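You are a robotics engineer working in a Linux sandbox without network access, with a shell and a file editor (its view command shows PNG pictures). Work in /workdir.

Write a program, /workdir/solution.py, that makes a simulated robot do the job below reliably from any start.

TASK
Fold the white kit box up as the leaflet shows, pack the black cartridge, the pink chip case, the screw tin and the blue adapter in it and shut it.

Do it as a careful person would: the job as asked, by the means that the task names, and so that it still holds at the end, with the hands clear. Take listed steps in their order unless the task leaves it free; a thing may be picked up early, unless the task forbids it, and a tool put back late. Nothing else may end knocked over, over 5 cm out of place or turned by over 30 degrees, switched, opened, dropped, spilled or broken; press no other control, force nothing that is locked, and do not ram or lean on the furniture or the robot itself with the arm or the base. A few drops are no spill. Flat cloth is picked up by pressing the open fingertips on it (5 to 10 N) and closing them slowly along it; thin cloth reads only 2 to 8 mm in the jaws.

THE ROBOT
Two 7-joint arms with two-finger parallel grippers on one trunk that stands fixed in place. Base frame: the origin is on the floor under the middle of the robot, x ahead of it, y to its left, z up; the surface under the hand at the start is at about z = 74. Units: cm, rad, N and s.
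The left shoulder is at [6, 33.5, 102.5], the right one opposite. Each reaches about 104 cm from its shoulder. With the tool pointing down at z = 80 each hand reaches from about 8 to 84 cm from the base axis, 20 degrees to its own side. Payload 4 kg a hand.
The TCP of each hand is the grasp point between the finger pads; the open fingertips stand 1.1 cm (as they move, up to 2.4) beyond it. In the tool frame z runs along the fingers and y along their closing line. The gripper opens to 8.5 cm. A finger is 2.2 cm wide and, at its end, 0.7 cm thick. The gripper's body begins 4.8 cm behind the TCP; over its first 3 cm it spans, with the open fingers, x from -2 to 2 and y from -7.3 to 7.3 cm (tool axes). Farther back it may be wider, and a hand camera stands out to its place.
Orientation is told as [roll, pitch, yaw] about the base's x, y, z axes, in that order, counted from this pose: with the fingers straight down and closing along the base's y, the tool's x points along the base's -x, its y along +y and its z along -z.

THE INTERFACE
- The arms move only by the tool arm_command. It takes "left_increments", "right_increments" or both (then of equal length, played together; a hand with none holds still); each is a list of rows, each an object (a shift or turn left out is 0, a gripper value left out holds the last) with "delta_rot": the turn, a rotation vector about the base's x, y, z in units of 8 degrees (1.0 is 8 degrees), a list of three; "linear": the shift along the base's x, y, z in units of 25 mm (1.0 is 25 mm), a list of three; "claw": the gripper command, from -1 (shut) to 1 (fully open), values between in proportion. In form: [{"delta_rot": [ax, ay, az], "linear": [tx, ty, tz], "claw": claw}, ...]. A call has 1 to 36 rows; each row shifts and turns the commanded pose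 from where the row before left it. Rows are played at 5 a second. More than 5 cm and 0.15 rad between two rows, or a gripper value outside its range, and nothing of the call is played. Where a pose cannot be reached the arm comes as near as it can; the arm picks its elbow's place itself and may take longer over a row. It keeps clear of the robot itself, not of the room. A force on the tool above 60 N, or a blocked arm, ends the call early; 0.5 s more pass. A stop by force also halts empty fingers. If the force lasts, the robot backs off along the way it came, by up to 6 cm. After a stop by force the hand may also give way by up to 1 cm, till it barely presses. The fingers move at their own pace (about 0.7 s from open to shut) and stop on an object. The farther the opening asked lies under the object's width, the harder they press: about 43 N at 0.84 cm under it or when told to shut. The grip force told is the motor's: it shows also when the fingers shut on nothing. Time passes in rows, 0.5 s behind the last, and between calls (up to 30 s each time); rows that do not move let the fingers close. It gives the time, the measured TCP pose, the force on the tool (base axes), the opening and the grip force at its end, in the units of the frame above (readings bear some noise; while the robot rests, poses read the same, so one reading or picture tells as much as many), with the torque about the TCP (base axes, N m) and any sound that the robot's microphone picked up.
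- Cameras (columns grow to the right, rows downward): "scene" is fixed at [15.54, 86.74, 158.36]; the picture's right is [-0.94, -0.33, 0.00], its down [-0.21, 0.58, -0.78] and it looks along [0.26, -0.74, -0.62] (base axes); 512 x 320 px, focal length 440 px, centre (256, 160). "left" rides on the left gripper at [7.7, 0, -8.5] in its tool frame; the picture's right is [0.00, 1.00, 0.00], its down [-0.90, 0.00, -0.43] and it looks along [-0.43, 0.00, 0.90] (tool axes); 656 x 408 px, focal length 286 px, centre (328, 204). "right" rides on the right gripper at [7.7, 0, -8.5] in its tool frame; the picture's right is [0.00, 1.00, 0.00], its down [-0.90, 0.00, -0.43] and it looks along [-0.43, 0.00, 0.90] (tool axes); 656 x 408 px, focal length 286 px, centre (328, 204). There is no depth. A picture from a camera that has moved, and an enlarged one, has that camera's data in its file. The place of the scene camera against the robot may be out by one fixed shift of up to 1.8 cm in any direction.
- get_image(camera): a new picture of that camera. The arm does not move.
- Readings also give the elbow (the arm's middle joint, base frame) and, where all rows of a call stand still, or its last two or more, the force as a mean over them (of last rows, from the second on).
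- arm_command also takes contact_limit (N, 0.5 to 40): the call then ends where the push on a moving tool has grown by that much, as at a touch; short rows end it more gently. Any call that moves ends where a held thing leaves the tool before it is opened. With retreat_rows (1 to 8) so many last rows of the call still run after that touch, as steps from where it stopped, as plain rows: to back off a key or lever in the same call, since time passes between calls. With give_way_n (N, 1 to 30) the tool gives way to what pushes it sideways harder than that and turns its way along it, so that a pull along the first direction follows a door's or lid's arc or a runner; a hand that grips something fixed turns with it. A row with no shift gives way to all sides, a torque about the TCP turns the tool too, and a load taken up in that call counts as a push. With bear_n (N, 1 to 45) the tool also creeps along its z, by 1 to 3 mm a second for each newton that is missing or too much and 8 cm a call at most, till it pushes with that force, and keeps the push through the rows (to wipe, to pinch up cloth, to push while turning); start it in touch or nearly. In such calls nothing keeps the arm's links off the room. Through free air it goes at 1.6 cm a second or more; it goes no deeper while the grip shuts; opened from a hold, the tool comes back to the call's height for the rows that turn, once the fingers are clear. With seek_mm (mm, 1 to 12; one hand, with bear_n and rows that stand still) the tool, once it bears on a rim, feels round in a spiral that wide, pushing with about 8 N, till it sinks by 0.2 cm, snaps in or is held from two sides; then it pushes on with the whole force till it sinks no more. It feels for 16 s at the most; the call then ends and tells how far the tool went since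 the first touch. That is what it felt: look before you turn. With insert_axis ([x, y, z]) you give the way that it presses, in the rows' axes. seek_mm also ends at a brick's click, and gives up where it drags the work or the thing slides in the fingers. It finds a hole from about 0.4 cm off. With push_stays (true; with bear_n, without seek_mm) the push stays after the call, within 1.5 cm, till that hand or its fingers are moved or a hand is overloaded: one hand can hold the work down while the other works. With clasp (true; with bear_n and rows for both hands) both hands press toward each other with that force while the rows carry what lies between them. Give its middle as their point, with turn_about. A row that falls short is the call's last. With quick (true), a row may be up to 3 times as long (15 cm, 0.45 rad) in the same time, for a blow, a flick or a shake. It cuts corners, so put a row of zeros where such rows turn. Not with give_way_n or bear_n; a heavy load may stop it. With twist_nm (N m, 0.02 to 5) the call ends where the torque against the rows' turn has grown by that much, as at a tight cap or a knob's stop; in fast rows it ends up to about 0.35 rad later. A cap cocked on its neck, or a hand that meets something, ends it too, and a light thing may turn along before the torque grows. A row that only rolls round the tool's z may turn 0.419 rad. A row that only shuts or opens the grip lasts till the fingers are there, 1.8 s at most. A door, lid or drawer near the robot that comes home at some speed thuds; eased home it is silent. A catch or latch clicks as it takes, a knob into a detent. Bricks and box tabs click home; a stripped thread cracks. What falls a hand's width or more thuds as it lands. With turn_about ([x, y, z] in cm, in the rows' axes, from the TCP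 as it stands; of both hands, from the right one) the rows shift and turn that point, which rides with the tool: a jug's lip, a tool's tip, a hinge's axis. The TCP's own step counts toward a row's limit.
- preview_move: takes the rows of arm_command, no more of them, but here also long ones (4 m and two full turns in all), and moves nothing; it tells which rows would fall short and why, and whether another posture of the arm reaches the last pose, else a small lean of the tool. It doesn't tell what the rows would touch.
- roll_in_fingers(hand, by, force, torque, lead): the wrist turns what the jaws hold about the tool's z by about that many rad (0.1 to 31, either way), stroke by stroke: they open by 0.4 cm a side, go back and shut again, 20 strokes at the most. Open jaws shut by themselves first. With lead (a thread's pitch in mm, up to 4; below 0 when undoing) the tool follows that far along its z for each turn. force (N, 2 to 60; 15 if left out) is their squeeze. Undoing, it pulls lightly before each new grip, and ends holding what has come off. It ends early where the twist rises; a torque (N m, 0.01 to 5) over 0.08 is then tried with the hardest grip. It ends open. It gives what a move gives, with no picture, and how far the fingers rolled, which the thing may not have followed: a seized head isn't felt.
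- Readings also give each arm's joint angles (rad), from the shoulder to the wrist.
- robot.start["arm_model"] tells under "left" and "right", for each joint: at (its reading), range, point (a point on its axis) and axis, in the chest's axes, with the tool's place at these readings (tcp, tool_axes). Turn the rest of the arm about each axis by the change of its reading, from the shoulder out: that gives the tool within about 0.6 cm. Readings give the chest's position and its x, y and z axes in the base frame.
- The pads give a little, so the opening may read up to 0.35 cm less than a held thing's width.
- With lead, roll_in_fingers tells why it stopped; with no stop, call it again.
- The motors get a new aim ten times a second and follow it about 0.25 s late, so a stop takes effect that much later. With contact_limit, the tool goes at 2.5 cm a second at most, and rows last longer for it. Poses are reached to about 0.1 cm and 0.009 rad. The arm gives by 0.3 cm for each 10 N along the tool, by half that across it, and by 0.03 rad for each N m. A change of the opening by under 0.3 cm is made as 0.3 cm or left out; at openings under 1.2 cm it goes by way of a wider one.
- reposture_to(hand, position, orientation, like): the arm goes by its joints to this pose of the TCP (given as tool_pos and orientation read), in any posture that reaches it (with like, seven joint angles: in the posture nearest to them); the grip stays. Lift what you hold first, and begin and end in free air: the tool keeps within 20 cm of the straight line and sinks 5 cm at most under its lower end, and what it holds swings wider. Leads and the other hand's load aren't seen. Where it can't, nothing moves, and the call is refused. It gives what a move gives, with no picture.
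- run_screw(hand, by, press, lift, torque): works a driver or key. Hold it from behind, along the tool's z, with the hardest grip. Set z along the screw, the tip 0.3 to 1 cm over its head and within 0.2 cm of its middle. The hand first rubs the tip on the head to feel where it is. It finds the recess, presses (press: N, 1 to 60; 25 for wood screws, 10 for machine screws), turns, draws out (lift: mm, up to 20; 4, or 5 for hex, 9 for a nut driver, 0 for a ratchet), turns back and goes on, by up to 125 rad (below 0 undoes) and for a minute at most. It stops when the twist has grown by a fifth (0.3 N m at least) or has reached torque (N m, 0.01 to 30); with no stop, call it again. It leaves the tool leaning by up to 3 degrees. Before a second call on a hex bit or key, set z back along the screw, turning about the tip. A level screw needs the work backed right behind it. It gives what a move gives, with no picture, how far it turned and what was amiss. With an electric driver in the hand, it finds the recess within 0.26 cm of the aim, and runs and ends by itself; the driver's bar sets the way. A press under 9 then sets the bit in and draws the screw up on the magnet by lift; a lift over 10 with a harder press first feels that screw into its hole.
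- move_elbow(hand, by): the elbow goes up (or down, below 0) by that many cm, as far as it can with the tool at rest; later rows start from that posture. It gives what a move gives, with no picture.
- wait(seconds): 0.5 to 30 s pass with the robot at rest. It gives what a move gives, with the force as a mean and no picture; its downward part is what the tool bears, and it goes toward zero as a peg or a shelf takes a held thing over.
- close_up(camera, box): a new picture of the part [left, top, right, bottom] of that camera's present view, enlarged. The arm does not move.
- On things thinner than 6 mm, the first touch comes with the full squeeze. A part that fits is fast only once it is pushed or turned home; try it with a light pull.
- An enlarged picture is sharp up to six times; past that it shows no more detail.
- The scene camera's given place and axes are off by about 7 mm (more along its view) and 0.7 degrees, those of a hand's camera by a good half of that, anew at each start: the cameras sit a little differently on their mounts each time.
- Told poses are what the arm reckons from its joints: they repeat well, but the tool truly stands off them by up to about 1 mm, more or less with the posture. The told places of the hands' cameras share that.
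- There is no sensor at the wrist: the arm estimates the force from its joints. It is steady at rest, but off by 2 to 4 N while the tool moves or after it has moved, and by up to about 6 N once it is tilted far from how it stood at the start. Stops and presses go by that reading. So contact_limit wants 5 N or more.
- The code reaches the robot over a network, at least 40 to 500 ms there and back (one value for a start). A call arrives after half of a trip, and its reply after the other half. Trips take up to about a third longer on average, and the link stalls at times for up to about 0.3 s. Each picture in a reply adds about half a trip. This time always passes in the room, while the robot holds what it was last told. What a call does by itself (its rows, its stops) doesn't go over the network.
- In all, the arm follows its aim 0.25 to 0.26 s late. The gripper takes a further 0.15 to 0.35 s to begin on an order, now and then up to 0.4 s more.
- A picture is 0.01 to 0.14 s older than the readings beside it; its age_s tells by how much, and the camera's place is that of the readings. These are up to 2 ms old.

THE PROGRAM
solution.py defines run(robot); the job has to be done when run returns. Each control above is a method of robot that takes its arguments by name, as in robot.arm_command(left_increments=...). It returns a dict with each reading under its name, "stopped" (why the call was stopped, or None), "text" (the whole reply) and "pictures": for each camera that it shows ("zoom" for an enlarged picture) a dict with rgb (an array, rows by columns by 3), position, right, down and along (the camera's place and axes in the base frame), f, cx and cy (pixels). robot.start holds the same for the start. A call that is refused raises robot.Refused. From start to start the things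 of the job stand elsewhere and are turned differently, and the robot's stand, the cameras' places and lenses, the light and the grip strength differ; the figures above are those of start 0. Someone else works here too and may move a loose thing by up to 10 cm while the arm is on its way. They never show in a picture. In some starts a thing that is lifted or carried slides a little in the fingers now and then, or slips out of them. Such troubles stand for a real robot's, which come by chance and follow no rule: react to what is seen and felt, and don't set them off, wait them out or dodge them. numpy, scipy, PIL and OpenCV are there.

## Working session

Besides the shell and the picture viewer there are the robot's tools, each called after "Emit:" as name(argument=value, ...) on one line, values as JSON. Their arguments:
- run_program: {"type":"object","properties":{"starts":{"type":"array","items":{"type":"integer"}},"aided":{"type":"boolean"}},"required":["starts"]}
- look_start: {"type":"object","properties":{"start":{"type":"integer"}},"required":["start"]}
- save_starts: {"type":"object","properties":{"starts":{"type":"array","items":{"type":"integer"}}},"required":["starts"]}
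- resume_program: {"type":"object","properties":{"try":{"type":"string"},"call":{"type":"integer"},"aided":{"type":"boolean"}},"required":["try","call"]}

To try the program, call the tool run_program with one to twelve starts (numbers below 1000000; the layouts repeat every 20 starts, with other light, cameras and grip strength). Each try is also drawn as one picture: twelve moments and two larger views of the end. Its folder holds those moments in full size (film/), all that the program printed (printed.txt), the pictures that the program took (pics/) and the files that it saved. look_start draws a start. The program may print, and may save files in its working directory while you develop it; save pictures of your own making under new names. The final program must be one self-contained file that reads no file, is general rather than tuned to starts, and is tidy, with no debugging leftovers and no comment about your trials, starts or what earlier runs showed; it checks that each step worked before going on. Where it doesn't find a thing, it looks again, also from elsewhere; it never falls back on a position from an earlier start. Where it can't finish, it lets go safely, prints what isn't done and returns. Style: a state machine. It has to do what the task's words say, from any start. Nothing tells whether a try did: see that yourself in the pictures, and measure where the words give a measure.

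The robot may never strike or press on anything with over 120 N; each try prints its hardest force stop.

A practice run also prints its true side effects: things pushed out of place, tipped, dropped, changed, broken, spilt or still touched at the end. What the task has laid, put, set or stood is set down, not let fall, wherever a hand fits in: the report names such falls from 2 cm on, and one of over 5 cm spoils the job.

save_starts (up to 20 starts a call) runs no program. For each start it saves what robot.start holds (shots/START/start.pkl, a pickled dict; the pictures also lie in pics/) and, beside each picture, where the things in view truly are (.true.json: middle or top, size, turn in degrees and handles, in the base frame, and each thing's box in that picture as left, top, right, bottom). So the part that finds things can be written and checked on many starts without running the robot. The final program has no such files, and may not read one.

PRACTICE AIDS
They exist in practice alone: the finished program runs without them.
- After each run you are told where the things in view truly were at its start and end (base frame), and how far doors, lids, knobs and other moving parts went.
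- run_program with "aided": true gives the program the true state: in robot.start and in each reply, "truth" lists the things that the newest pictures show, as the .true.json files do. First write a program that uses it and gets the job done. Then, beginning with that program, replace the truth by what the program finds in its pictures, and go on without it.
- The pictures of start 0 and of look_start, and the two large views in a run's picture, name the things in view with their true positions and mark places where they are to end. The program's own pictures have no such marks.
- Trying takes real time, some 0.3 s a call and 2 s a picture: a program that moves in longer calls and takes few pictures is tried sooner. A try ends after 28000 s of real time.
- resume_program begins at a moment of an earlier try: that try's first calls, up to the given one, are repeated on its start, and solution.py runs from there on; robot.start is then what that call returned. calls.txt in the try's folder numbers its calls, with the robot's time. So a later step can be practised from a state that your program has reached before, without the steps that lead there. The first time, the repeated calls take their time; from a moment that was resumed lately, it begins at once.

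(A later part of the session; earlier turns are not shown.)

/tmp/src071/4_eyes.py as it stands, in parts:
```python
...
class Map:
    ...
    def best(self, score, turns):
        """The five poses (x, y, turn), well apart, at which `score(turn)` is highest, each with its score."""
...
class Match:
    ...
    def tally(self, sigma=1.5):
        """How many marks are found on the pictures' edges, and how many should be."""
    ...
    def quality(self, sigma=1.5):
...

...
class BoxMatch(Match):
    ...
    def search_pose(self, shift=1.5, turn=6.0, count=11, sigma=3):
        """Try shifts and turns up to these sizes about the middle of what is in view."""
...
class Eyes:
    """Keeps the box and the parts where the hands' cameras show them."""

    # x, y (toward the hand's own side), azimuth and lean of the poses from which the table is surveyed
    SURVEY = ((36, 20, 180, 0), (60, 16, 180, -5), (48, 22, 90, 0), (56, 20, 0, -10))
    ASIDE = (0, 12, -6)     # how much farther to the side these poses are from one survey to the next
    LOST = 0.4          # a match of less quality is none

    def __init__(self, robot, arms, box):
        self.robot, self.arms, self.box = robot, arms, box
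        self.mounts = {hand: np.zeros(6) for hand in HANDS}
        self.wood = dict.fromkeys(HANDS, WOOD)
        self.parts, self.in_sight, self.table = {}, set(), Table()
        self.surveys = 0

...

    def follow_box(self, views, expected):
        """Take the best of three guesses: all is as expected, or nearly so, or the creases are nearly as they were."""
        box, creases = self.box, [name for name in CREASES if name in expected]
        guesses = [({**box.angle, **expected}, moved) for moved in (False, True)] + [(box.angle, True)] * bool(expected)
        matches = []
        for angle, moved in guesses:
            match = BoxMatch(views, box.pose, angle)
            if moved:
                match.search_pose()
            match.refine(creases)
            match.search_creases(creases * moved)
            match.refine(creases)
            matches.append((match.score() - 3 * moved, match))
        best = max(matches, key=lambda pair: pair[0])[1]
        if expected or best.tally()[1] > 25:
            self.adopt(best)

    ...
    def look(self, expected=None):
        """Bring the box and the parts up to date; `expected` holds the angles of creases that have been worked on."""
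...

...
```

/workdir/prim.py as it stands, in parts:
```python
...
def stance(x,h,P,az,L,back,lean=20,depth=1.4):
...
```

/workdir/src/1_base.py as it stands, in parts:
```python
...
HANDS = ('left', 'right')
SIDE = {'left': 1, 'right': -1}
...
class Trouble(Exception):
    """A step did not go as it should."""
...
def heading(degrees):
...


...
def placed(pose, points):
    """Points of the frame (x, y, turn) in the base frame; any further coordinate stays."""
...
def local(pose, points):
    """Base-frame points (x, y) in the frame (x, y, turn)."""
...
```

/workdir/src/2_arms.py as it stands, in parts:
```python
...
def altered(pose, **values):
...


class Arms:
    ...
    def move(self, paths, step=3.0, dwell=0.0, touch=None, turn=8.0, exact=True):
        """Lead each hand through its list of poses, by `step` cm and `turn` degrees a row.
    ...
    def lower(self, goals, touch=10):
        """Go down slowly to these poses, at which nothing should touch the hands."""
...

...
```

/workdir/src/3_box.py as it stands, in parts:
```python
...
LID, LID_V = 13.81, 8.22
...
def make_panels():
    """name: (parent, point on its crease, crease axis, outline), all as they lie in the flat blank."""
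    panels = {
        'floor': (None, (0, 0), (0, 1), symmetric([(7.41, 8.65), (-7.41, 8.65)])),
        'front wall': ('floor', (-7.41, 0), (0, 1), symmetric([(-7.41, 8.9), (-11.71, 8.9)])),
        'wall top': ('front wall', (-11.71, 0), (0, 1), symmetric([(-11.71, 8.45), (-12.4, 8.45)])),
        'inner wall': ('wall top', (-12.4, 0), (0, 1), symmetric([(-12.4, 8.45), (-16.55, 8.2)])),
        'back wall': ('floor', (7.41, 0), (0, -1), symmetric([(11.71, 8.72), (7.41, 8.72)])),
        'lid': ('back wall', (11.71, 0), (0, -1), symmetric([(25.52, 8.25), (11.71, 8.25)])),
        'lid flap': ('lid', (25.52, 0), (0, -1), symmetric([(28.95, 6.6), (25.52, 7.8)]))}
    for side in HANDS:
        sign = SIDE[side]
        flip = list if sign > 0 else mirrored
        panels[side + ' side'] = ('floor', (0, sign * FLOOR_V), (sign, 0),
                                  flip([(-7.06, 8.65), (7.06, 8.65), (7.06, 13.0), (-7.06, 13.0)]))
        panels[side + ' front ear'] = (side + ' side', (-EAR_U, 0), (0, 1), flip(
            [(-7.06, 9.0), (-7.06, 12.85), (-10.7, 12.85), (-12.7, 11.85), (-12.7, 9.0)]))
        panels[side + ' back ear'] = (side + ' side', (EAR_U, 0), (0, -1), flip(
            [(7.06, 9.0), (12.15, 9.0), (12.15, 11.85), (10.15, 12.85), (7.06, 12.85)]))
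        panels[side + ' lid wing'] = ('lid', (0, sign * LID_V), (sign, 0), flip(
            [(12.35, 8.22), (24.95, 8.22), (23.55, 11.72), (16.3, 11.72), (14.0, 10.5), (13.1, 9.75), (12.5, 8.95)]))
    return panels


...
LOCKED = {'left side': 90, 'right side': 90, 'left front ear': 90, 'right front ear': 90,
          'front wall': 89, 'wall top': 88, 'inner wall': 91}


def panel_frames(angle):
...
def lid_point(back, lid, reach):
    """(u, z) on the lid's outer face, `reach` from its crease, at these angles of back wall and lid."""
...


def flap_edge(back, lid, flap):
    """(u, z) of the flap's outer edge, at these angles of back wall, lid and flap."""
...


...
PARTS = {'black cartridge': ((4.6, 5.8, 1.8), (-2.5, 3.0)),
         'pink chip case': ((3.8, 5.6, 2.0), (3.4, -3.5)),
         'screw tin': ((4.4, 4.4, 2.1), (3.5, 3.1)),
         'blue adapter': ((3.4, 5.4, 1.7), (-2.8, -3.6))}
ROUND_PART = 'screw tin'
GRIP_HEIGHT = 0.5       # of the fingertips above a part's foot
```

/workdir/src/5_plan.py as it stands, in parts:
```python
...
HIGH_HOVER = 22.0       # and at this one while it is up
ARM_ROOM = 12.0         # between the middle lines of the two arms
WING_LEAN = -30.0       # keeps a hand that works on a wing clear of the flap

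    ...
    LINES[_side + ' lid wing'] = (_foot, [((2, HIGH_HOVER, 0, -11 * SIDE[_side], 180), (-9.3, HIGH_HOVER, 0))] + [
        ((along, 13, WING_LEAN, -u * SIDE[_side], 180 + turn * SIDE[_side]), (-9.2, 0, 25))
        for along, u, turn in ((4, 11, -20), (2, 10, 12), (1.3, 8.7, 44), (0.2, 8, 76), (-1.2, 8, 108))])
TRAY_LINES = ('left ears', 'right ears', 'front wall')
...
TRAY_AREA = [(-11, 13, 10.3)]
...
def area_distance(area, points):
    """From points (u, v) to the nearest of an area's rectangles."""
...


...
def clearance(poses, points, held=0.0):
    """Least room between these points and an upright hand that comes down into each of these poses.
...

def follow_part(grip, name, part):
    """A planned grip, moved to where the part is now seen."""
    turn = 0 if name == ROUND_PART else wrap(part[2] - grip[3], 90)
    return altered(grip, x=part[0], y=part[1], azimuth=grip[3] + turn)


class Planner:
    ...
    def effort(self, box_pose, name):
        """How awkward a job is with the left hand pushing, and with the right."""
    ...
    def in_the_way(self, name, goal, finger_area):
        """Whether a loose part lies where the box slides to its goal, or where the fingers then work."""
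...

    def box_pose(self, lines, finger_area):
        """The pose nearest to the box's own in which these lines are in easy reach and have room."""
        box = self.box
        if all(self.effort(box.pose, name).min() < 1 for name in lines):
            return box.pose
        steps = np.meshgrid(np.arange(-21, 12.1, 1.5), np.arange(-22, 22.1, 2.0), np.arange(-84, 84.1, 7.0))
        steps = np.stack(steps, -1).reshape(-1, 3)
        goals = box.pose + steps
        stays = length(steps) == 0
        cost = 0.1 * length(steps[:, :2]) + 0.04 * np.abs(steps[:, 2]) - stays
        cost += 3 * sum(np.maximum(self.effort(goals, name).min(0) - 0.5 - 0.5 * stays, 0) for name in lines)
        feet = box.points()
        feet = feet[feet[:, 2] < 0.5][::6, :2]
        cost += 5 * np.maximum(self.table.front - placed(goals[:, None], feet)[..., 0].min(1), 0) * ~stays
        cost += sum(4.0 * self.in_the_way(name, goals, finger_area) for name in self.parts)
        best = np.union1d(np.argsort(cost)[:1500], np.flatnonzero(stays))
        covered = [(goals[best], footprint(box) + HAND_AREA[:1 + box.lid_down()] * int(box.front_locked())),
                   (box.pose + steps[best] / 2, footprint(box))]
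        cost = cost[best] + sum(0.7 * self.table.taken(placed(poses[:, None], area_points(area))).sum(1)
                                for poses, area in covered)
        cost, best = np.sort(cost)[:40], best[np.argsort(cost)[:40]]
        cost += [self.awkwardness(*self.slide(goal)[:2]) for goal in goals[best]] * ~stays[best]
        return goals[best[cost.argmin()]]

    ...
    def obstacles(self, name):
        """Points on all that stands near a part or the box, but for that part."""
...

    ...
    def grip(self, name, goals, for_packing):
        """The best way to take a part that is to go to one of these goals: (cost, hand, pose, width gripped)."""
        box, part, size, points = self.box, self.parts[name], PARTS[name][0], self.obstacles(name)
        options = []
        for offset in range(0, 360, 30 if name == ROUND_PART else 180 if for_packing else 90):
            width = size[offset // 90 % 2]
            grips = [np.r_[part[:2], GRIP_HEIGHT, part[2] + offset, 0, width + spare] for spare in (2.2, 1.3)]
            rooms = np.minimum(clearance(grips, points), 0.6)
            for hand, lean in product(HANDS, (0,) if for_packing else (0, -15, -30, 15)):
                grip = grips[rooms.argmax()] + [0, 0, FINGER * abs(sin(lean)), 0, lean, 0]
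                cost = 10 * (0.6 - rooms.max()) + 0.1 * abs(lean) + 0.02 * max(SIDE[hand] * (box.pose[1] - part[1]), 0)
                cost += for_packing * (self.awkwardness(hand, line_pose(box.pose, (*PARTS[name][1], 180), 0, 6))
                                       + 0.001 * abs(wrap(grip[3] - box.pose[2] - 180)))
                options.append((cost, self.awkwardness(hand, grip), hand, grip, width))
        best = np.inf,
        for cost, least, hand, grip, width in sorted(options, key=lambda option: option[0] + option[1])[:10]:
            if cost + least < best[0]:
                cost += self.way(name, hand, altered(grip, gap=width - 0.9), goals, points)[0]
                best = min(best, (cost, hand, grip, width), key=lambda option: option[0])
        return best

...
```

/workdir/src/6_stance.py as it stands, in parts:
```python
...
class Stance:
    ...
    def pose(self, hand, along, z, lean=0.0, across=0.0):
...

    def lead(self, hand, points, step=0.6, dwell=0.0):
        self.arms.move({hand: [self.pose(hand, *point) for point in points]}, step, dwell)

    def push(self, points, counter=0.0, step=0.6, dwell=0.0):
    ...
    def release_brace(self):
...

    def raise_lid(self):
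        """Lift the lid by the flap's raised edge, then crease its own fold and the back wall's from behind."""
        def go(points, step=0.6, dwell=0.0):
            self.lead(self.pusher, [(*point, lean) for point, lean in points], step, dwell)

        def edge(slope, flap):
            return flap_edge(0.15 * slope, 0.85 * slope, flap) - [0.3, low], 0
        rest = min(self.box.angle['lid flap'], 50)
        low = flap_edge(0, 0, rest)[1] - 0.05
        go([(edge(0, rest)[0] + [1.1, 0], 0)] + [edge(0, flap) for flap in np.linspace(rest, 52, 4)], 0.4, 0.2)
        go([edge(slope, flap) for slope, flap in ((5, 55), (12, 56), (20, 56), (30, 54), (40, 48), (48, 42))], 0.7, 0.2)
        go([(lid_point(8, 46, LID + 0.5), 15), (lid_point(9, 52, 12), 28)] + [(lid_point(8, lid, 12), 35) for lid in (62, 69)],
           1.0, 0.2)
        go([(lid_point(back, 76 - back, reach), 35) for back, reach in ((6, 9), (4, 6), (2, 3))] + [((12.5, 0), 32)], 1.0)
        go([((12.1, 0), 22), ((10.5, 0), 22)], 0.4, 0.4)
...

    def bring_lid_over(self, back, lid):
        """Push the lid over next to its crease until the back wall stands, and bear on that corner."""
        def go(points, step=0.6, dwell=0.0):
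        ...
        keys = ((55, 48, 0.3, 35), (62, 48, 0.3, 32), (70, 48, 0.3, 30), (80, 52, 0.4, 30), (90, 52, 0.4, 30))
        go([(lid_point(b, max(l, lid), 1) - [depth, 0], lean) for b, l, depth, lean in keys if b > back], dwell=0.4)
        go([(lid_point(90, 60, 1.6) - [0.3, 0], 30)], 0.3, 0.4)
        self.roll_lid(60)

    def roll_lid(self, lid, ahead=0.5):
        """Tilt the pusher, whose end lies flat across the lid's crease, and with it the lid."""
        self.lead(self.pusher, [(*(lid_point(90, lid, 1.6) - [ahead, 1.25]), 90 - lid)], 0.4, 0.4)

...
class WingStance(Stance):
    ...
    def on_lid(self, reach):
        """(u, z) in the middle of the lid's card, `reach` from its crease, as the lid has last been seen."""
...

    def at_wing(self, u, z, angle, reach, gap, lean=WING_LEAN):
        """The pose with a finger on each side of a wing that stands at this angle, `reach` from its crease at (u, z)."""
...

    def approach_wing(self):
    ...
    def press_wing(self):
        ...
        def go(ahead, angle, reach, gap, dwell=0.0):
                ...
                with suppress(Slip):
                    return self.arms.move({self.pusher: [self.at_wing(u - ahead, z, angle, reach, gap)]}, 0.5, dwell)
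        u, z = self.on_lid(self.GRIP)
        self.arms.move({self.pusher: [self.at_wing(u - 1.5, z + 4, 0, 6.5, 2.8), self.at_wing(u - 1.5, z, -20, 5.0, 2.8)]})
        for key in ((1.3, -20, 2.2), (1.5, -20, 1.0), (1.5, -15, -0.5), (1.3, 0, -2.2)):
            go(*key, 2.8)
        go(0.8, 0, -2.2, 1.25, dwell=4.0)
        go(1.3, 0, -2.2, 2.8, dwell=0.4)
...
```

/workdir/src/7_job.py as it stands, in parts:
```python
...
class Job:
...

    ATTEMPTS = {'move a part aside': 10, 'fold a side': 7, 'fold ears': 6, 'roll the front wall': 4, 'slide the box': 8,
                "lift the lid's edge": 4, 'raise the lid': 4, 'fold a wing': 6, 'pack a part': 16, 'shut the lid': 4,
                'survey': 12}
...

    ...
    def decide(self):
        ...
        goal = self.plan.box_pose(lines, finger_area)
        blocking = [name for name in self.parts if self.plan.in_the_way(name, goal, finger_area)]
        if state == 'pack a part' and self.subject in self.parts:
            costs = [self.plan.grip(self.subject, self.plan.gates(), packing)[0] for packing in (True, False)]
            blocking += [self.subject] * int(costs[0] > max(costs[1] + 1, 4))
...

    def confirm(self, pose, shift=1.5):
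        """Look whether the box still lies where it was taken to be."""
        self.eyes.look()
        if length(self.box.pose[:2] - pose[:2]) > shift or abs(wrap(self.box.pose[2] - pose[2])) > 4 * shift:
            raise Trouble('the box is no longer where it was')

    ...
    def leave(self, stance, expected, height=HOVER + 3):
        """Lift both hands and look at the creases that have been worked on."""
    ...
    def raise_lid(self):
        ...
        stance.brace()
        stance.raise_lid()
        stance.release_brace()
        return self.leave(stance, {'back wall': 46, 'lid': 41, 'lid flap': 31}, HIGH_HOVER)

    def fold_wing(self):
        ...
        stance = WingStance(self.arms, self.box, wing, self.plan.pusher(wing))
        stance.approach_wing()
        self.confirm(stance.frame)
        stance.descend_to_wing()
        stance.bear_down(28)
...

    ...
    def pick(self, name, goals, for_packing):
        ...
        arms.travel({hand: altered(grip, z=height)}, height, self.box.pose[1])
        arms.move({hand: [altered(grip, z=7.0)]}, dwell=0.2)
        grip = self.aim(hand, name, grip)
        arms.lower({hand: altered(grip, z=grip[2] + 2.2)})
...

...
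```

```bash
cd /workdir && python3 - <<'E'
def sub(f,a,b):
    s=open(f).read(); assert a in s,(f,a); open(f,'w').write(s.replace(a,b))
f='src/6_stance.py'
s=open(f).read()
i=s.index('    def raise_lid('); j=s.index('    def bring_lid_over(')
s=s[:i]+'''    def behind_lid(self, points, step=0.6, dwell=0.0, touch=None):
        """Lead the pusher through pairs of (u, z) and lean."""
        self.lead(self.pusher, [(*point, lean) for point, lean in points], step, dwell, touch)

    def tilt_lid(self, lid, flap):
        """Swing the lid up by the flap's edge, from these present angles, and let it come back: it then stays half open."""
        def edge(slope, bend, depth=0.3):
            back = min(0.15 * slope, 7.5)
            return flap_edge(back, slope - back, bend) - low * heading(max(slope + bend, 90)) - [depth, 0], 0
        low = min(flap_edge(0, lid, flap)[1] - 0.05, 1.7)
        slopes = np.linspace(lid, 86, 13)
        bends = np.maximum(np.interp(slopes, [12, 45], [52, 28]), flap)
        self.behind_lid([edge(lid, flap, -1.2)] + [edge(lid, bend) for bend in np.linspace(flap, bends[0], 4)], 0.4, 0.2, touch=20)
        self.behind_lid(list(map(edge, slopes, bends)), 0.8, 1.0, touch=20)
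        self.behind_lid([edge(slope, bends[-1], 0) for slope in np.linspace(80, 36, 6)] + [edge(32, bends[-1], -0.8)], 1.0)

    def raise_lid(self):
        """Push the half-open lid up, slide down its back, and lift the back wall by the corner between the two."""
        def corner(slope, lean):
            return lid_point(0.1 * slope, 0.9 * slope, LID + 0.15) - 1.7 * heading(90 - lean), lean
        self.behind_lid([corner(30, 17)], 1.0, touch=15)
        self.behind_lid([corner(42, 18), corner(52, 22), corner(60, 28)] + [(lid_point(8, lid, 12), 35) for lid in (62, 69)], 1.0, 0.2)
        self.behind_lid([(lid_point(back, 76 - back, reach), 35) for back, reach in ((6, 9), (4, 6), (2, 3))], 1.0, touch=25)
        self.behind_lid([((12.5, 0), 32), ((12.1, 0), 22), ((10.9, 0), 22)], 0.4, 0.4)
        # Keys of the back wall's angle, the depth of the push, how far it bears below the lid's crease, and the lean.
        keys = ((20, 0.9, 0.3, 22), (32, 0.8, 0.4, 24), (45, 0.7, 0.6, 26), (60, 0.6, 0.8, 26), (75, 0.5, 0.8, 20), (90, 0.5, 0.8, 10))
        points = [(lid_point(back, 0, -below) - [depth, 0], lean) for back, depth, below, lean in keys]
        self.behind_lid(points[:2], 0.3, 0.2)
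        self.behind_lid(points[2:], dwell=3.0)
        self.behind_lid([(lid_point(70, 0, -0.8), 20), (lid_point(50, 0, -0.8), 35), ((16, 4), 35), ((17, 12), 20)], 1.0)

'''+s[j:]
open(f,'w').write(s)
sub(f,'''        def go(points, step=0.6, dwell=0.0):
            self.lead(self.pusher, [(*point, lean) for point, lean in points], step, dwell)
        go([(lid_point(back, lid, 1) + [2, 0.3], 35), (lid_point(back, lid + 6, 1), 35)], 0.8)
''','''        self.behind_lid([(lid_point(back, lid, 1) + [2, 0.3], 35), (lid_point(back, lid + 6, 1), 35)], 0.8)
''')
sub(f,'''        go([(lid_point(b, max(l, lid), 1) - [depth, 0], lean) for b, l, depth, lean in keys if b > back], dwell=0.4)
        go([(lid_point(90, 60, 1.6) - [0.3, 0], 30)], 0.3, 0.4)
''','''        self.behind_lid([(lid_point(b, max(l, lid), 1) - [depth, 0], lean) for b, l, depth, lean in keys if b > back], dwell=0.4)
        self.behind_lid([(lid_point(90, 60, 1.6) - [0.3, 0], 30)], 0.3, 0.4)
''')
sub(f,"self.lead(self.pusher, [(*(lid_point(90, lid, 1.6) - [ahead, 1.25]), 90 - lid)], 0.4, 0.4)","self.behind_lid([(lid_point(90, lid, 1.6) - [ahead, 1.25], 90 - lid)], 0.4, 0.4)")
sub(f,'''    def lead(self, hand, points, step=0.6, dwell=0.0):
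        self.arms.move({hand: [self.pose(hand, *point) for point in points]}, step, dwell)
''','''    def lead(self, hand, points, step=0.6, dwell=0.0, touch=None):
        if self.arms.move({hand: [self.pose(hand, *point) for point in points]}, step, dwell, touch):
            raise Trouble('a finger has caught on the box')
''')
sub(f,"def at_wing(self, u, z, angle, reach, gap, lean=WING_LEAN):","def at_wing(self, u, z, angle, reach, gap, lean=SWING_LEAN):")
sub(f,'''                    return self.arms.move({self.pusher: [self.at_wing(u - ahead, z, angle, reach, gap)]}, 0.5, dwell)
        u, z = self.on_lid(self.GRIP)
        self.arms.move({self.pusher: [self.at_wing(u - 1.5, z + 4, 0, 6.5, 2.8), self.at_wing(u - 1.5, z, -20, 5.0, 2.8)]})
        for key in ((1.3, -20, 2.2), (1.5, -20, 1.0), (1.5, -15, -0.5), (1.3, 0, -2.2)):
            go(*key, 2.8)
''','''                    return self.arms.move({self.pusher: [self.at_wing(u - ahead, z, angle, reach, gap, PRESS_LEAN)]}, 0.5, dwell)
        u, z = self.on_lid(self.GRIP)
        self.arms.move({self.pusher: [self.at_wing(u - 1.5, z + 4, 0, 6.5, 3.6), self.at_wing(u - 1.0, z, -20, 5.0, 3.6, PRESS_LEAN)]})
        go(0.7, -20, 2.2, 3.6)
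        go(0.9, -20, 0.8, 3.6)
        go(1.3, -20, 0.3, 2.7, dwell=0.6)
        go(1.4, -15, -0.5, 2.7)
        go(1.3, 0, -2.2, 2.7)
''')
f='src/5_plan.py'
sub(f,"WING_LEAN = -30.0       # keeps a hand that works on a wing clear of the flap","SWING_LEAN, PRESS_LEAN = -20.0, -30.0   # keep a hand that works on a wing clear of the flap")
sub(f,'''        ((along, 13, WING_LEAN, -u * SIDE[_side], 180 + turn * SIDE[_side]), (-9.2, 0, 25))
        for along, u, turn in ((4, 11, -20), (2, 10, 12), (1.3, 8.7, 44), (0.2, 8, 76), (-1.2, 8, 108))])''','''        ((along, 13, SWING_LEAN if turn > 0 else PRESS_LEAN, -u * SIDE[_side], 180 + turn * SIDE[_side]), (-9.2, 0, 25))
        for along, u, turn in ((4, 11, -20), (2, 10, 12), (1.3, 8.7, 44), (0.2, 8, 76), (-1.2, 8, 108))])''')
sub(f,'''    def box_pose(self, lines, finger_area):
        """The pose nearest to the box's own in which these lines are in easy reach and have room."""
        box = self.box
        if all(self.effort(box.pose, name).min() < 1 for name in lines):
            return box.pose
''','''    def blocking(self, goal, finger_area):
        return [name for name in self.parts if self.in_the_way(name, goal, finger_area)]

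    def hemmed_in(self, name):
        """Whether the box leaves a hand no room to take this part."""
        grips = [grips[-1] for _, grips in upright_grips(name, self.parts[name], False)]
        return clearance(grips, placed(self.box.pose, self.box.points())).max() < 0.3

    def box_pose(self, lines, finger_area, shunned=None):
        """The pose nearest to the box's own in which these lines are in easy reach and have room, away from a `shunned` part."""
        box = self.box
        if not shunned and all(self.effort(box.pose, name).min() < 1 for name in lines):
            return box.pose
''')
sub(f,'''        cost += sum(4.0 * self.in_the_way(name, goals, finger_area) for name in self.parts)
''','''        cost += sum((40.0 if name == shunned else 4.0) * self.in_the_way(name, goals, finger_area) for name in self.parts)
        if shunned:
            cost += 10 * np.maximum(7.5 - area_distance(TRAY_AREA, local(goals, self.parts[shunned])), 0)
''')
sub(f,'''        box, part, size, points = self.box, self.parts[name], PARTS[name][0], self.obstacles(name)
        options = []
        for offset in range(0, 360, 30 if name == ROUND_PART else 180 if for_packing else 90):
            width = size[offset // 90 % 2]
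            grips = [np.r_[part[:2], GRIP_HEIGHT, part[2] + offset, 0, width + spare] for spare in (2.2, 1.3)]
            rooms''','''        box, part, points = self.box, self.parts[name], self.obstacles(name)
        options = []
        for width, grips in upright_grips(name, part, for_packing):
            rooms''')
sub(f,'''def follow_part(grip, name, part):''','''def upright_grips(name, part, for_packing):
    """For each way to take a part: the width gripped, and the hand's pose with its fingers wide open and less so."""
    for offset in range(0, 360, 30 if name == ROUND_PART else 180 if for_packing else 90):
        width = PARTS[name][0][offset // 90 % 2]
        yield width, [np.r_[part[:2], GRIP_HEIGHT, part[2] + offset, 0, width + spare] for spare in (2.2, 1.3)]


def follow_part(grip, name, part):''')
f='src/3_box.py'
sub(f,'''          'front wall': 89, 'wall top': 88, 'inner wall': 91}
''','''          'front wall': 89, 'wall top': 88, 'inner wall': 91}
RAISED = {'back wall': 46, 'lid': 42, 'lid flap': 31}      # where the creases of the standing lid spring back to
''')
f='src/4_eyes.py'
sub(f,'''        matches = []
        for angle, moved in guesses:
            match = BoxMatch(views, box.pose, angle)
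            if moved:
                match.search_pose()
''','''        matches = []
        for angle, moved in guesses:
            match = BoxMatch(views, box.pose, angle)
            if moved and widely:
                match.search_pose(4, 20, 19, sigma=4)
            if moved:
                match.search_pose()
''')
sub(f,"def follow_box(self, views, expected):","def follow_box(self, views, expected, widely=False):")
sub(f,'''        if expected or best.tally()[1] > 25:
''','''        if expected and not widely and best.quality(3) < self.DOUBTFUL:
            self.follow_box(views, expected, widely=True)
        elif expected or best.tally()[1] > 25:
''')
sub(f,"    LOST = 0.4          # a match of less quality is none","    DOUBTFUL, LOST = 0.68, 0.4      # a match of less quality may be a wrong one, and is none")
f='src/7_job.py'
sub(f,"'fold a wing': 6","'fold a wing': 8")
sub(f,'''        for side in HANDS:
            if angle[side + ' lid wing'] < 82 and angle['back wall'] + angle['lid'] < 115:
''','''        for side in HANDS:
            if angle[side + ' lid wing'] < 82 and not any(map(self.packed, PARTS)):
''')
sub(f,'''        blocking = [name for name in self.parts if self.plan.in_the_way(name, goal, finger_area)]
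        if state == 'pack a part' and self.subject in self.parts:
            costs''','''        blocking = self.plan.blocking(goal, finger_area)
        wanted = blocking[0] if blocking else self.subject if self.subject in self.parts else None
        if wanted and self.plan.hemmed_in(wanted):
            goal = self.plan.box_pose(lines, finger_area, shunned=wanted)
            blocking = self.plan.blocking(goal, finger_area)
        elif wanted and not blocking:
            costs''')
sub(f,'''    def confirm(self, pose, shift=1.5):
        """Look whether the box still lies where it was taken to be."""
        self.eyes.look()
''','''    def confirm(self, pose, shift=1.5, expected=None):
        """Look whether the box still lies where it was taken to be."""
        self.eyes.look(expected)
''')
sub(f,'''        stance.raise_lid()
        stance.release_brace()
        return self.leave(stance, {'back wall': 46, 'lid': 41, 'lid flap': 31}, HIGH_HOVER)
''','''        slope = self.box.angle['back wall'] + self.box.angle['lid']
        if slope < 33:
            stance.tilt_lid(max(slope, 0), self.box.angle['lid flap'])
        stance.raise_lid()
        stance.release_brace()
        return self.leave(stance, RAISED, HIGH_HOVER)
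''')
sub(f,'''        stance.approach_wing()
        self.confirm(stance.frame)
''','''        stance.approach_wing()
        self.confirm(stance.frame, expected=RAISED)
''')
sub(f,"        arms.move({hand: [altered(grip, z=7.0)]}, dwell=0.2)\n","        arms.lower({hand: altered(grip, z=7.0)}, touch=14)\n")
E
grep -n "approach(" src/7_job.py; sed -n '/def decide/,/return state$/p' src/7_job.py | head -40
```

```text
117:        stance.approach(pusher_at, holder_at)
166:        stance.approach(FLAP_U + FLAP + 1, -6.85)
192:        stance.approach(17, -8, HIGH_HOVER)
    def decide(self):
        """Choose the next step, but first make room for it and bring the box within reach."""
        state, self.subject = self.next_step()
        if state not in self.NEEDS:
            return state
```

```bash
cd /workdir; wc -l src/*.py; cat src/6_stance.py
```

```text
    70 src/1_base.py
   258 src/2_arms.py
   137 src/3_box.py
   628 src/4_eyes.py
   267 src/5_plan.py
   339 src/6_stance.py
   338 src/7_job.py
   101 src/dev.py
    32 src/stub.py
  2170 total
# ------------------------------------------------------------------------------------- folding

def rim(size, angle):
    """(along, z) of a panel's outer face, `size` from its crease, at this angle."""
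    return size * heading(angle) + CARD / 2 * heading(angle - 90) + [0, CARD / 2]


class Stance:
    """Both hands, shut, on a line across a crease: one pushes from outside, one holds the box.

    A hand is led by the lower edge of the face that it turns to the other hand, through points
    (distance along the line, height, lean, distance to the left of the line).
    """

    def __init__(self, arms, box, name, pusher):
        self.arms, self.box, self.name, self.line = arms, box, name, LINES[name][0]
        self.pusher, self.holder = pusher, OTHER[pusher]
        self.frame = box.pose.copy()
        self.shift = self.table = 0.0       # what the pusher has felt of the true edge and table
        self.ground = 0.0                   # the height to which it has to be sent to touch the table
        self.above = self.hold = self.idle = None

    @property
    def outward(self):
        return np.r_[heading(self.frame[2] + self.line[2]), 0]

    def pose(self, hand, along, z, lean=0.0, across=0.0):
        sign = 1 if hand == self.pusher else -1
        z = max(z - FINGER * sin(lean), FINGER * abs(sin(lean)) + min(z, -0.03)) + self.ground * (sign > 0)
        return line_pose(self.frame, self.line, along + self.shift + sign * FINGER * cos(lean), z, lean, across,
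                         90 - 90 * sign)

    def lead(self, hand, points, step=0.6, dwell=0.0, touch=None):
        if self.arms.move({hand: [self.pose(hand, *point) for point in points]}, step, dwell, touch):
            raise Trouble('a finger has caught on the box')

    def push(self, points, counter=0.0, step=0.6, dwell=0.0):
        """Lead the pusher, while the holder bears `counter` cm against it to keep the box in place."""
        holds = [self.hold + np.r_[amount * self.outward, 0, 0, 0] for amount in np.broadcast_to(counter, len(points))]
        self.arms.move({self.pusher: [self.pose(self.pusher, *point) for point in points], self.holder: holds}, step, dwell)

    def lag(self):
        """How far the pusher is kept outside the place that it was sent to."""
        return (self.arms.tip(self.pusher) - self.arms.pose[self.pusher][:3]) @ self.outward

    def rise(self):
        return self.arms.tip(self.pusher)[2] - self.table

    def span(self):
        return (self.arms.tip(self.pusher) - self.arms.tip(self.holder)) @ self.outward

    def load(self, hand):
        return self.arms.force(hand) - self.idle[hand]

    def approach(self, pusher_at, holder_at, height=HOVER):
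        self.hover(self.pose(self.pusher, pusher_at, height), self.pose(self.holder, holder_at, height), height)

    def hover(self, pusher_pose, holder_pose, height):
        self.above = {self.pusher: pusher_pose, self.holder: holder_pose}
        self.arms.travel(self.above, height, np.mean([pose[1] for pose in self.above.values()]))

    def withdraw(self, height):
        """Go back up to where the hands came from, and open the fingers so that the cameras see between them."""
        self.arms.lift(HOVER)
        self.arms.move({hand: [within_reach(hand, altered(pose, z=height, gap=FULL_GAP))] for hand, pose in self.above.items()},
                       dwell=0.8, exact=False)

    def descend(self, pusher_point, holder_point):
        """Come down to these points, in the box's frame as it has last been seen."""
        self.frame = self.box.pose.copy()
        self.come_down({self.pusher: self.pose(self.pusher, *pusher_point), self.holder: self.pose(self.holder, *holder_point)})

    def come_down(self, goals):
        self.arms.move({hand: [altered(goal, z=goal[2] + 4)] for hand, goal in goals.items()})
        self.arms.lower(goals, touch=14)
        self.idle = {hand: self.arms.force(hand) for hand in HANDS}

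    def bear_down(self, force, pusher_at=None):
        """Press the box onto the table with the holder; the pusher feels for the table meanwhile."""
        now = self.arms.pose[self.holder]
        touching = CARD + FINGER * sin(now[4])
        self.hold = altered(now, z=touching - force / 19)
        paths = {self.holder: [self.hold]}
        if pusher_at is not None:
            paths[self.pusher] = [self.pose(self.pusher, pusher_at, -0.4)]
        self.arms.move(paths, step=0.5, dwell=0.4)
        felt = self.load(self.holder)[2]
        if felt < 0.4 * force:
            raise Trouble('the holding hand does not bear on the box')
        self.hold[2] = touching - force / 19 * np.clip(force / felt, 0.75, 1.5)
        if pusher_at is not None:
            self.table = self.ground = min(self.arms.tip(self.pusher)[2], 0.05)
            if self.arms.tip(self.pusher)[2] > 0.3:
                raise Trouble('the pushing hand stands on something')

    def skim(self, along):
        """Slide the pusher to this place, and send it lower until it does touch the table there."""
        for _ in range(4):
            self.push([(along, 0)], step=0.4, dwell=0.2)
            if self.rise() < 0.05 or self.ground < -0.5:
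                return
            self.ground -= min(self.rise(), 0.25)

    def feel_edge(self, edge):
        """Slide the pusher against the blank's edge and take over where it really is."""
        for depth in (0.7, 1.3):
            self.skim(edge + 0.6)
            self.push([(edge - depth, 0)], 0.4, step=0.4, dwell=0.2)
            if self.lag() > 0.35:
                self.shift += self.lag() - depth
                return
        raise Trouble('the edge of the blank is not where it was seen')

    def lift_edge(self, crease, size, angle, dwell, eased=1.5):
        """Press against the edge of a flat panel and take it up by friction, pressing harder each time that it slips.

        `eased` is how far the pusher is sent past the edge once that is off the table. Returns the
        span of the hands while the panel lay flat.
        """
        self.feel_edge(crease + size)
        angles = np.linspace(0, angle, 9)[1:]
        sink = 0.2 + 2 * np.clip(self.rise(), 0, 0.25)      # in some postures the tip rides up under load
        for more in (0.0, 0.25, 0.5):
            if sink + more > 0.35:
                self.push([(crease + size + 0.5, 0), (crease + size + 0.4, -0.2)], step=0.4, dwell=0.2)
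            self.push([(crease + size - 1.5 - more, -sink - more)], 0.55 * (1.5 + more), step=0.4, dwell=0.2)
            flat = self.span()
            depths = np.interp(angles, [3, 10], [1.5 + more, eased + more])
            self.push([rim(size, a) + [crease - depth, -0.05] for a, depth in zip(angles, depths)], 0.5 * depths,
                      step=0.5, dwell=dwell)
            if self.lag() > 0.2:
                return flat
            self.let_down(crease, size, angle)
        raise Trouble('the edge of the blank slips off the finger')

    def let_down(self, crease, size, angle):
        """Let a lifted edge spring back, and wait outside it."""
        self.push([rim(size, 0.8 * angle) + [crease + 0.2, 0], rim(size, 0.4 * angle) + [crease + 1.1, 0],
                   (crease + size + 1.1, 0)], step=0.9)

    def fold_side(self):
        """Fold a side up from its present angle, and so far over that it springs back to its place."""
        size, angle, over = SIDE_HEIGHT, self.box.angle[self.name], 157
        if angle < 12:
            self.lift_edge(0, size, 40, 0.8)
            self.let_down(0, size, 40)
            angle = 16
        low = size * sin(16)
        angles = np.linspace(min(angle, 85), 90, 8)
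        firm = np.interp(angles, [30, 70], [1.0, 0.4])
        start = rim(size, angles[0]) - [0, low]
        self.push([start + [0.6, 0]] + [rim(size, a) - [f, low] for a, f in zip(angles, firm)], np.r_[0, firm / 2])
        self.push([rim(size - low, a) for a in np.linspace(100, over, 6)], dwell=4.0)
        self.push([rim(size - low, a) for a in np.linspace(over, 100, 4)] + [(2.8, size - 0.7), (2.8, 8)], step=1.2)

    def fold_ear(self, end, side_angle):
        """Swing in the ear at one end (1 or -1) of a standing side."""
        def behind(angle, height=1.45):
            reach, normal = np.interp(angle, [60, 130], [4.3, 3.7]), np.abs(heading(angle))
            clear = CARD / 2 + max(normal @ [FINGER, 0.65], normal @ [0.72, 1.25])
            along = 1.3 * cos(side_angle) - reach * sin(angle) + clear * cos(angle)
            return along - FINGER, height, 8, end * (EAR_U + reach * cos(angle) + clear * sin(angle))
        self.push([behind(-25, 8), behind(-25, 8), behind(-25, 2)], step=3.5)
        self.push([behind(a) for a in np.linspace(0, 147, 11)], step=1.3, dwell=2.4)
        self.push([behind(a) for a in np.linspace(125, 50, 4)] + [behind(50, 8)], step=2.2)

    def crease_wall_top(self):
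        """Lift the front edge, then push it in by a measured way: any less breaks no crease, any more the wrong one."""
        size = WALL + WALL_TOP + INNER_WALL
        flat = self.lift_edge(FLOOR_U, size, 24, 0.2, eased=1.0)
        for _ in range(9):
            if flat - self.span() > 1.28:
                break
            self.arms.move({self.pusher: [self.arms.pose[self.pusher] - np.r_[0.15 * self.outward, 0, 0, 0]]}, dwell=0.4)
        self.let_down(FLOOR_U, size, 24)

    def curl_front_wall(self):
        """Raise the front wall, with its inner half curled over ahead of it."""
        edge = FLOOR_U + WALL + WALL_TOP + INNER_WALL
        self.push([(edge, 0), (edge - 0.8, 0)], [0, 0.4], step=0.4, dwell=0.2)
        # For each leg: the depth of the push, and keys of front wall's angle, curl and reach on the inner wall.
        legs = [(0.85, [(0, 20, 2.0), (0, 30, 2.4), (0, 40, 2.6), (0, 50, 2.7)]),
                (0.7, [(2, 60, 2.6), (4, 70, 2.6), (8, 78, 2.6)]),
                (0.5, [(15, 80, 2.5), (25, 82, 2.5), (35, 84, 2.5)]),
                (0.2, [(45, 85, 2.6), (55, 87, 2.6), (65, 89, 2.6), (74, 92, 2.6)])]
        for depth, keys in legs:
            self.push([np.array(curl_point(*key)) - [depth, 0] for key in keys], 0.7 * (depth - 0.2), dwell=0.2)

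    def right_front_wall(self):
        """Stand up a curled front wall that has sprung back, and slide over its top."""
        self.push([(12, 2.6), (9, 3.4), (7.4, 3.9)], 0.2, dwell=0.2)
        self.push([(7.3, 4.5), (6.9, 4.85), (5.9, 4.9)], 0.2, step=0.3, dwell=0.2)

    def lock_front_wall(self):
        """Turn the inner wall down over the ears and draw it forward until its tabs snap in."""
        def draw(points, counter, step, dwell):
            self.push([(along - 2 * FINGER, z, -lean) for along, z, lean in points], -counter, step, dwell)
        self.push([(5.0, 5.2)], step=0.5)
        draw([(7.2, 4.3, 0)], 0, 0.5, 0.4)
        draw([(7.2, 4.45, 0), (4.7, 4.4, 0), (4.3, 3.2, 0), (4.4, 2.0, 0)], 0.1, 0.6, 0.2)
        self.hold[2] -= 0.45
        draw([(4.9, 1.1, 0), (5.4, 0.7, 0)], 0.6, 0.5, 0.8)
        draw([(6.2, 0.65, 4)], 0.9, 0.3, 0.6)
        clicks, ground = self.arms.clicks, self.ground
        for more in (0.0, 0.4, 0.8):
            for along, counter in ((7.0, 1.2), (7.8, 1.5), (8.4, 1.7), (9.0, 1.85)):
                draw([(along + more, 0.65, 8)], counter + more / 3, 0.3, 0.6)
                self.ground = ground - 0.6 * max(self.arms.tip(self.pusher)[2] - self.arms.pose[self.pusher][2], 0)
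            self.ground = ground
            draw([(5.5, 0.7, 8)], 0.3, 0.5, 0.2)
            if self.arms.clicks >= clicks + 2:
                break
        self.hold[2] += 0.45
        draw([(5.0, 7.0, 0), (8.1, 5.5, 0)], 0.3, 1.0, 0.2)
        draw([(8.1, 3.8, 0)], 0.3, 0.3, 0.6)
        draw([(8.1, 8.0, 0)], 0.0, 1.0, 0.0)

    def brace(self):
        """Set the holder on the front wall's rim, so that the tray neither slides nor tips."""
        self.lead(self.holder, [(-6.85, 4.95, 30), (-6.35, 3.95, 30)], step=0.5, dwell=0.4)
        if self.load(self.holder)[2] < 8:
            raise Trouble('the bracing hand has missed the front wall')

    def release_brace(self):
        self.lead(self.holder, [(-7.25, 5.15, 30), (-8.5, 7.0, 25), (-11.5, 8.0, 5)], step=1.0)

    def behind_lid(self, points, step=0.6, dwell=0.0, touch=None):
        """Lead the pusher through pairs of (u, z) and lean."""
        self.lead(self.pusher, [(*point, lean) for point, lean in points], step, dwell, touch)

    def tilt_lid(self, lid, flap):
        """Swing the lid up by the flap's edge, from these present angles, and let it come back: it then stays half open."""
        def edge(slope, bend, depth=0.3):
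            back = min(0.15 * slope, 7.5)
            return flap_edge(back, slope - back, bend) - low * heading(max(slope + bend, 90)) - [depth, 0], 0
        low = min(flap_edge(0, lid, flap)[1] - 0.05, 1.7)
        slopes = np.linspace(lid, 86, 13)
        bends = np.maximum(np.interp(slopes, [12, 45], [52, 28]), flap)
        self.behind_lid([edge(lid, flap, -1.2)] + [edge(lid, bend) for bend in np.linspace(flap, bends[0], 4)], 0.4, 0.2, touch=20)
        self.behind_lid(list(map(edge, slopes, bends)), 0.8, 1.0, touch=20)
        self.behind_lid([edge(slope, bends[-1], 0) for slope in np.linspace(80, 36, 6)] + [edge(32, bends[-1], -0.8)], 1.0)

    def raise_lid(self):
        """Push the half-open lid up, slide down its back, and lift the back wall by the corner between the two."""
        def corner(slope, lean):
            return lid_point(0.1 * slope, 0.9 * slope, LID + 0.15) - 1.7 * heading(90 - lean), lean
        self.behind_lid([corner(30, 17)], 1.0, touch=15)
        self.behind_lid([corner(42, 18), corner(52, 22), corner(60, 28)] + [(lid_point(8, lid, 12), 35) for lid in (62, 69)], 1.0, 0.2)
        self.behind_lid([(lid_point(back, 76 - back, reach), 35) for back, reach in ((6, 9), (4, 6), (2, 3))], 1.0, touch=25)
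        self.behind_lid([((12.5, 0), 32), ((12.1, 0), 22), ((10.9, 0), 22)], 0.4, 0.4)
        # Keys of the back wall's angle, the depth of the push, how far it bears below the lid's crease, and the lean.
        keys = ((20, 0.9, 0.3, 22), (32, 0.8, 0.4, 24), (45, 0.7, 0.6, 26), (60, 0.6, 0.8, 26), (75, 0.5, 0.8, 20), (90, 0.5, 0.8, 10))
        points = [(lid_point(back, 0, -below) - [depth, 0], lean) for back, depth, below, lean in keys]
        self.behind_lid(points[:2], 0.3, 0.2)
        self.behind_lid(points[2:], dwell=3.0)
        self.behind_lid([(lid_point(70, 0, -0.8), 20), (lid_point(50, 0, -0.8), 35), ((16, 4), 35), ((17, 12), 20)], 1.0)

    def bring_lid_over(self, back, lid):
        """Push the lid over next to its crease until the back wall stands, and bear on that corner."""
        self.behind_lid([(lid_point(back, lid, 1) + [2, 0.3], 35), (lid_point(back, lid + 6, 1), 35)], 0.8)
        keys = ((55, 48, 0.3, 35), (62, 48, 0.3, 32), (70, 48, 0.3, 30), (80, 52, 0.4, 30), (90, 52, 0.4, 30))
        self.behind_lid([(lid_point(b, max(l, lid), 1) - [depth, 0], lean) for b, l, depth, lean in keys if b > back], dwell=0.4)
        self.behind_lid([(lid_point(90, 60, 1.6) - [0.3, 0], 30)], 0.3, 0.4)
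        self.roll_lid(60)

    def roll_lid(self, lid, ahead=0.5):
        """Tilt the pusher, whose end lies flat across the lid's crease, and with it the lid."""
        self.behind_lid([(lid_point(90, lid, 1.6) - [ahead, 1.25], 90 - lid)], 0.4, 0.4)

    def tuck_flap(self, rest):
        """With the holder, bend the flap in by its edge; rubbing along that edge lets the lid slide down."""
        tips = [flap_edge(90, 72, flap) for flap in np.linspace(rest, 106, 7)]
        points = [(u + CARD / 2, max(z - 1.4, FRONT_RIM[1] + 0.35)) for u, z in tips]
        self.lead(self.holder, [np.add(points[0], [-1.5, 0])] + points, 0.5, 0.2)
        self.roll_lid(83, 0.75)
        u, z = points[-1]
        self.lead(self.holder, [(u, z, 0, 2.0), (u - 0.3, z, 0, -1.0), (-7.5, 5.4, 0, -1.0), (-8, 9)], 0.5)

    def press_lid(self):
        self.lead(self.holder, [(-3.5, 9), (-3.5, 6), (-3.5, 4.2)], dwell=2.0)
        self.lead(self.pusher, [(7, 6.5, 30), (8, HOVER, 15)], 0.8, 0.4)
        self.lead(self.holder, [(-3.5, 7), (-6, HOVER)], dwell=2.0)


class WingStance(Stance):
    """The holder bears on the box's floor, and the other hand takes a wing of the standing lid between its fingers."""

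    GRIP = 9.4      # how far from the lid's crease a wing is taken

    def on_lid(self, reach):
        """(u, z) in the middle of the lid's card, `reach` from its crease, as the lid has last been seen."""
        back, lid = self.box.angle['back wall'], self.box.angle['lid']
        return lid_point(back, lid, reach) - CARD / 2 * heading(back + lid - 90)

    def at_wing(self, u, z, angle, reach, gap, lean=SWING_LEAN):
        """The pose with a finger on each side of a wing that stands at this angle, `reach` from its crease at (u, z)."""
        side = np.sign(self.line[2])
        line = u, side * LID_V, side * (90 + angle)
        return altered(line_pose(self.box.pose, line, reach, z, lean, facing=180), gap=gap)

    def approach_wing(self):
        u, _ = self.on_lid(self.GRIP)
        self.hover(self.at_wing(u, HIGH_HOVER, 0, 3.0, 5.0, lean=0), self.pose(self.holder, -8.2, HIGH_HOVER), HIGH_HOVER)

    def descend_to_wing(self):
        self.frame = self.box.pose.copy()
        u, z = self.on_lid(self.GRIP)
        self.come_down({self.pusher: self.at_wing(u, z + 5, 0, 3.0, 5.0), self.holder: self.pose(self.holder, -8.2, 1.8, 25)})

    def swing_wing(self):
        """Pinch the wing and turn it in, as far as the inner finger has room."""
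        arms, hand, rest = self.arms, self.pusher, self.box.angle[self.name]
        (upright, _), (u, z) = self.on_lid(0), self.on_lid(self.GRIP)
        arms.lower({hand: self.at_wing(u, z, rest, 2.4, 5.0)})
        arms.move({hand: [self.at_wing(upright, z, rest, 2.4, 5.0)]})
        arms.set_gap(hand, 3.5)
        arms.set_gap(hand, 0.1)
        arms.move({hand: [self.at_wing(upright, z, angle, 2.4, 0.1) for angle in np.linspace(rest, 108, 12)]}, dwell=3.0)
        arms.move({hand: [self.at_wing(upright, z, angle, 2.4, 0.1) for angle in np.linspace(100, 66, 5)]})
        arms.set_gap(hand, 2.8)
        arms.move({hand: [self.at_wing(upright, z + 4, 66, 6.0, 2.8)]}, step=1.0)

    def press_wing(self):
        """Slide the open fingers over the lid's edge and its half-folded wing, and press the two together."""
        def go(ahead, angle, reach, gap, dwell=0.0):
            for _ in range(4):      # the robot stops each time that the card slides on the pads
                with suppress(Slip):
                    return self.arms.move({self.pusher: [self.at_wing(u - ahead, z, angle, reach, gap, PRESS_LEAN)]}, 0.5, dwell)
        u, z = self.on_lid(self.GRIP)
        self.arms.move({self.pusher: [self.at_wing(u - 1.5, z + 4, 0, 6.5, 3.6), self.at_wing(u - 1.0, z, -20, 5.0, 3.6, PRESS_LEAN)]})
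        go(0.7, -20, 2.2, 3.6)
        go(0.9, -20, 0.8, 3.6)
        go(1.3, -20, 0.3, 2.7, dwell=0.6)
        go(1.4, -15, -0.5, 2.7)
        go(1.3, 0, -2.2, 2.7)
        go(0.8, 0, -2.2, 1.25, dwell=4.0)
        go(1.3, 0, -2.2, 2.8, dwell=0.4)
        go(2.0, 0, -2.2, 5.2, dwell=0.6)
        go(2.0, 0, 3.5, 5.2)
```

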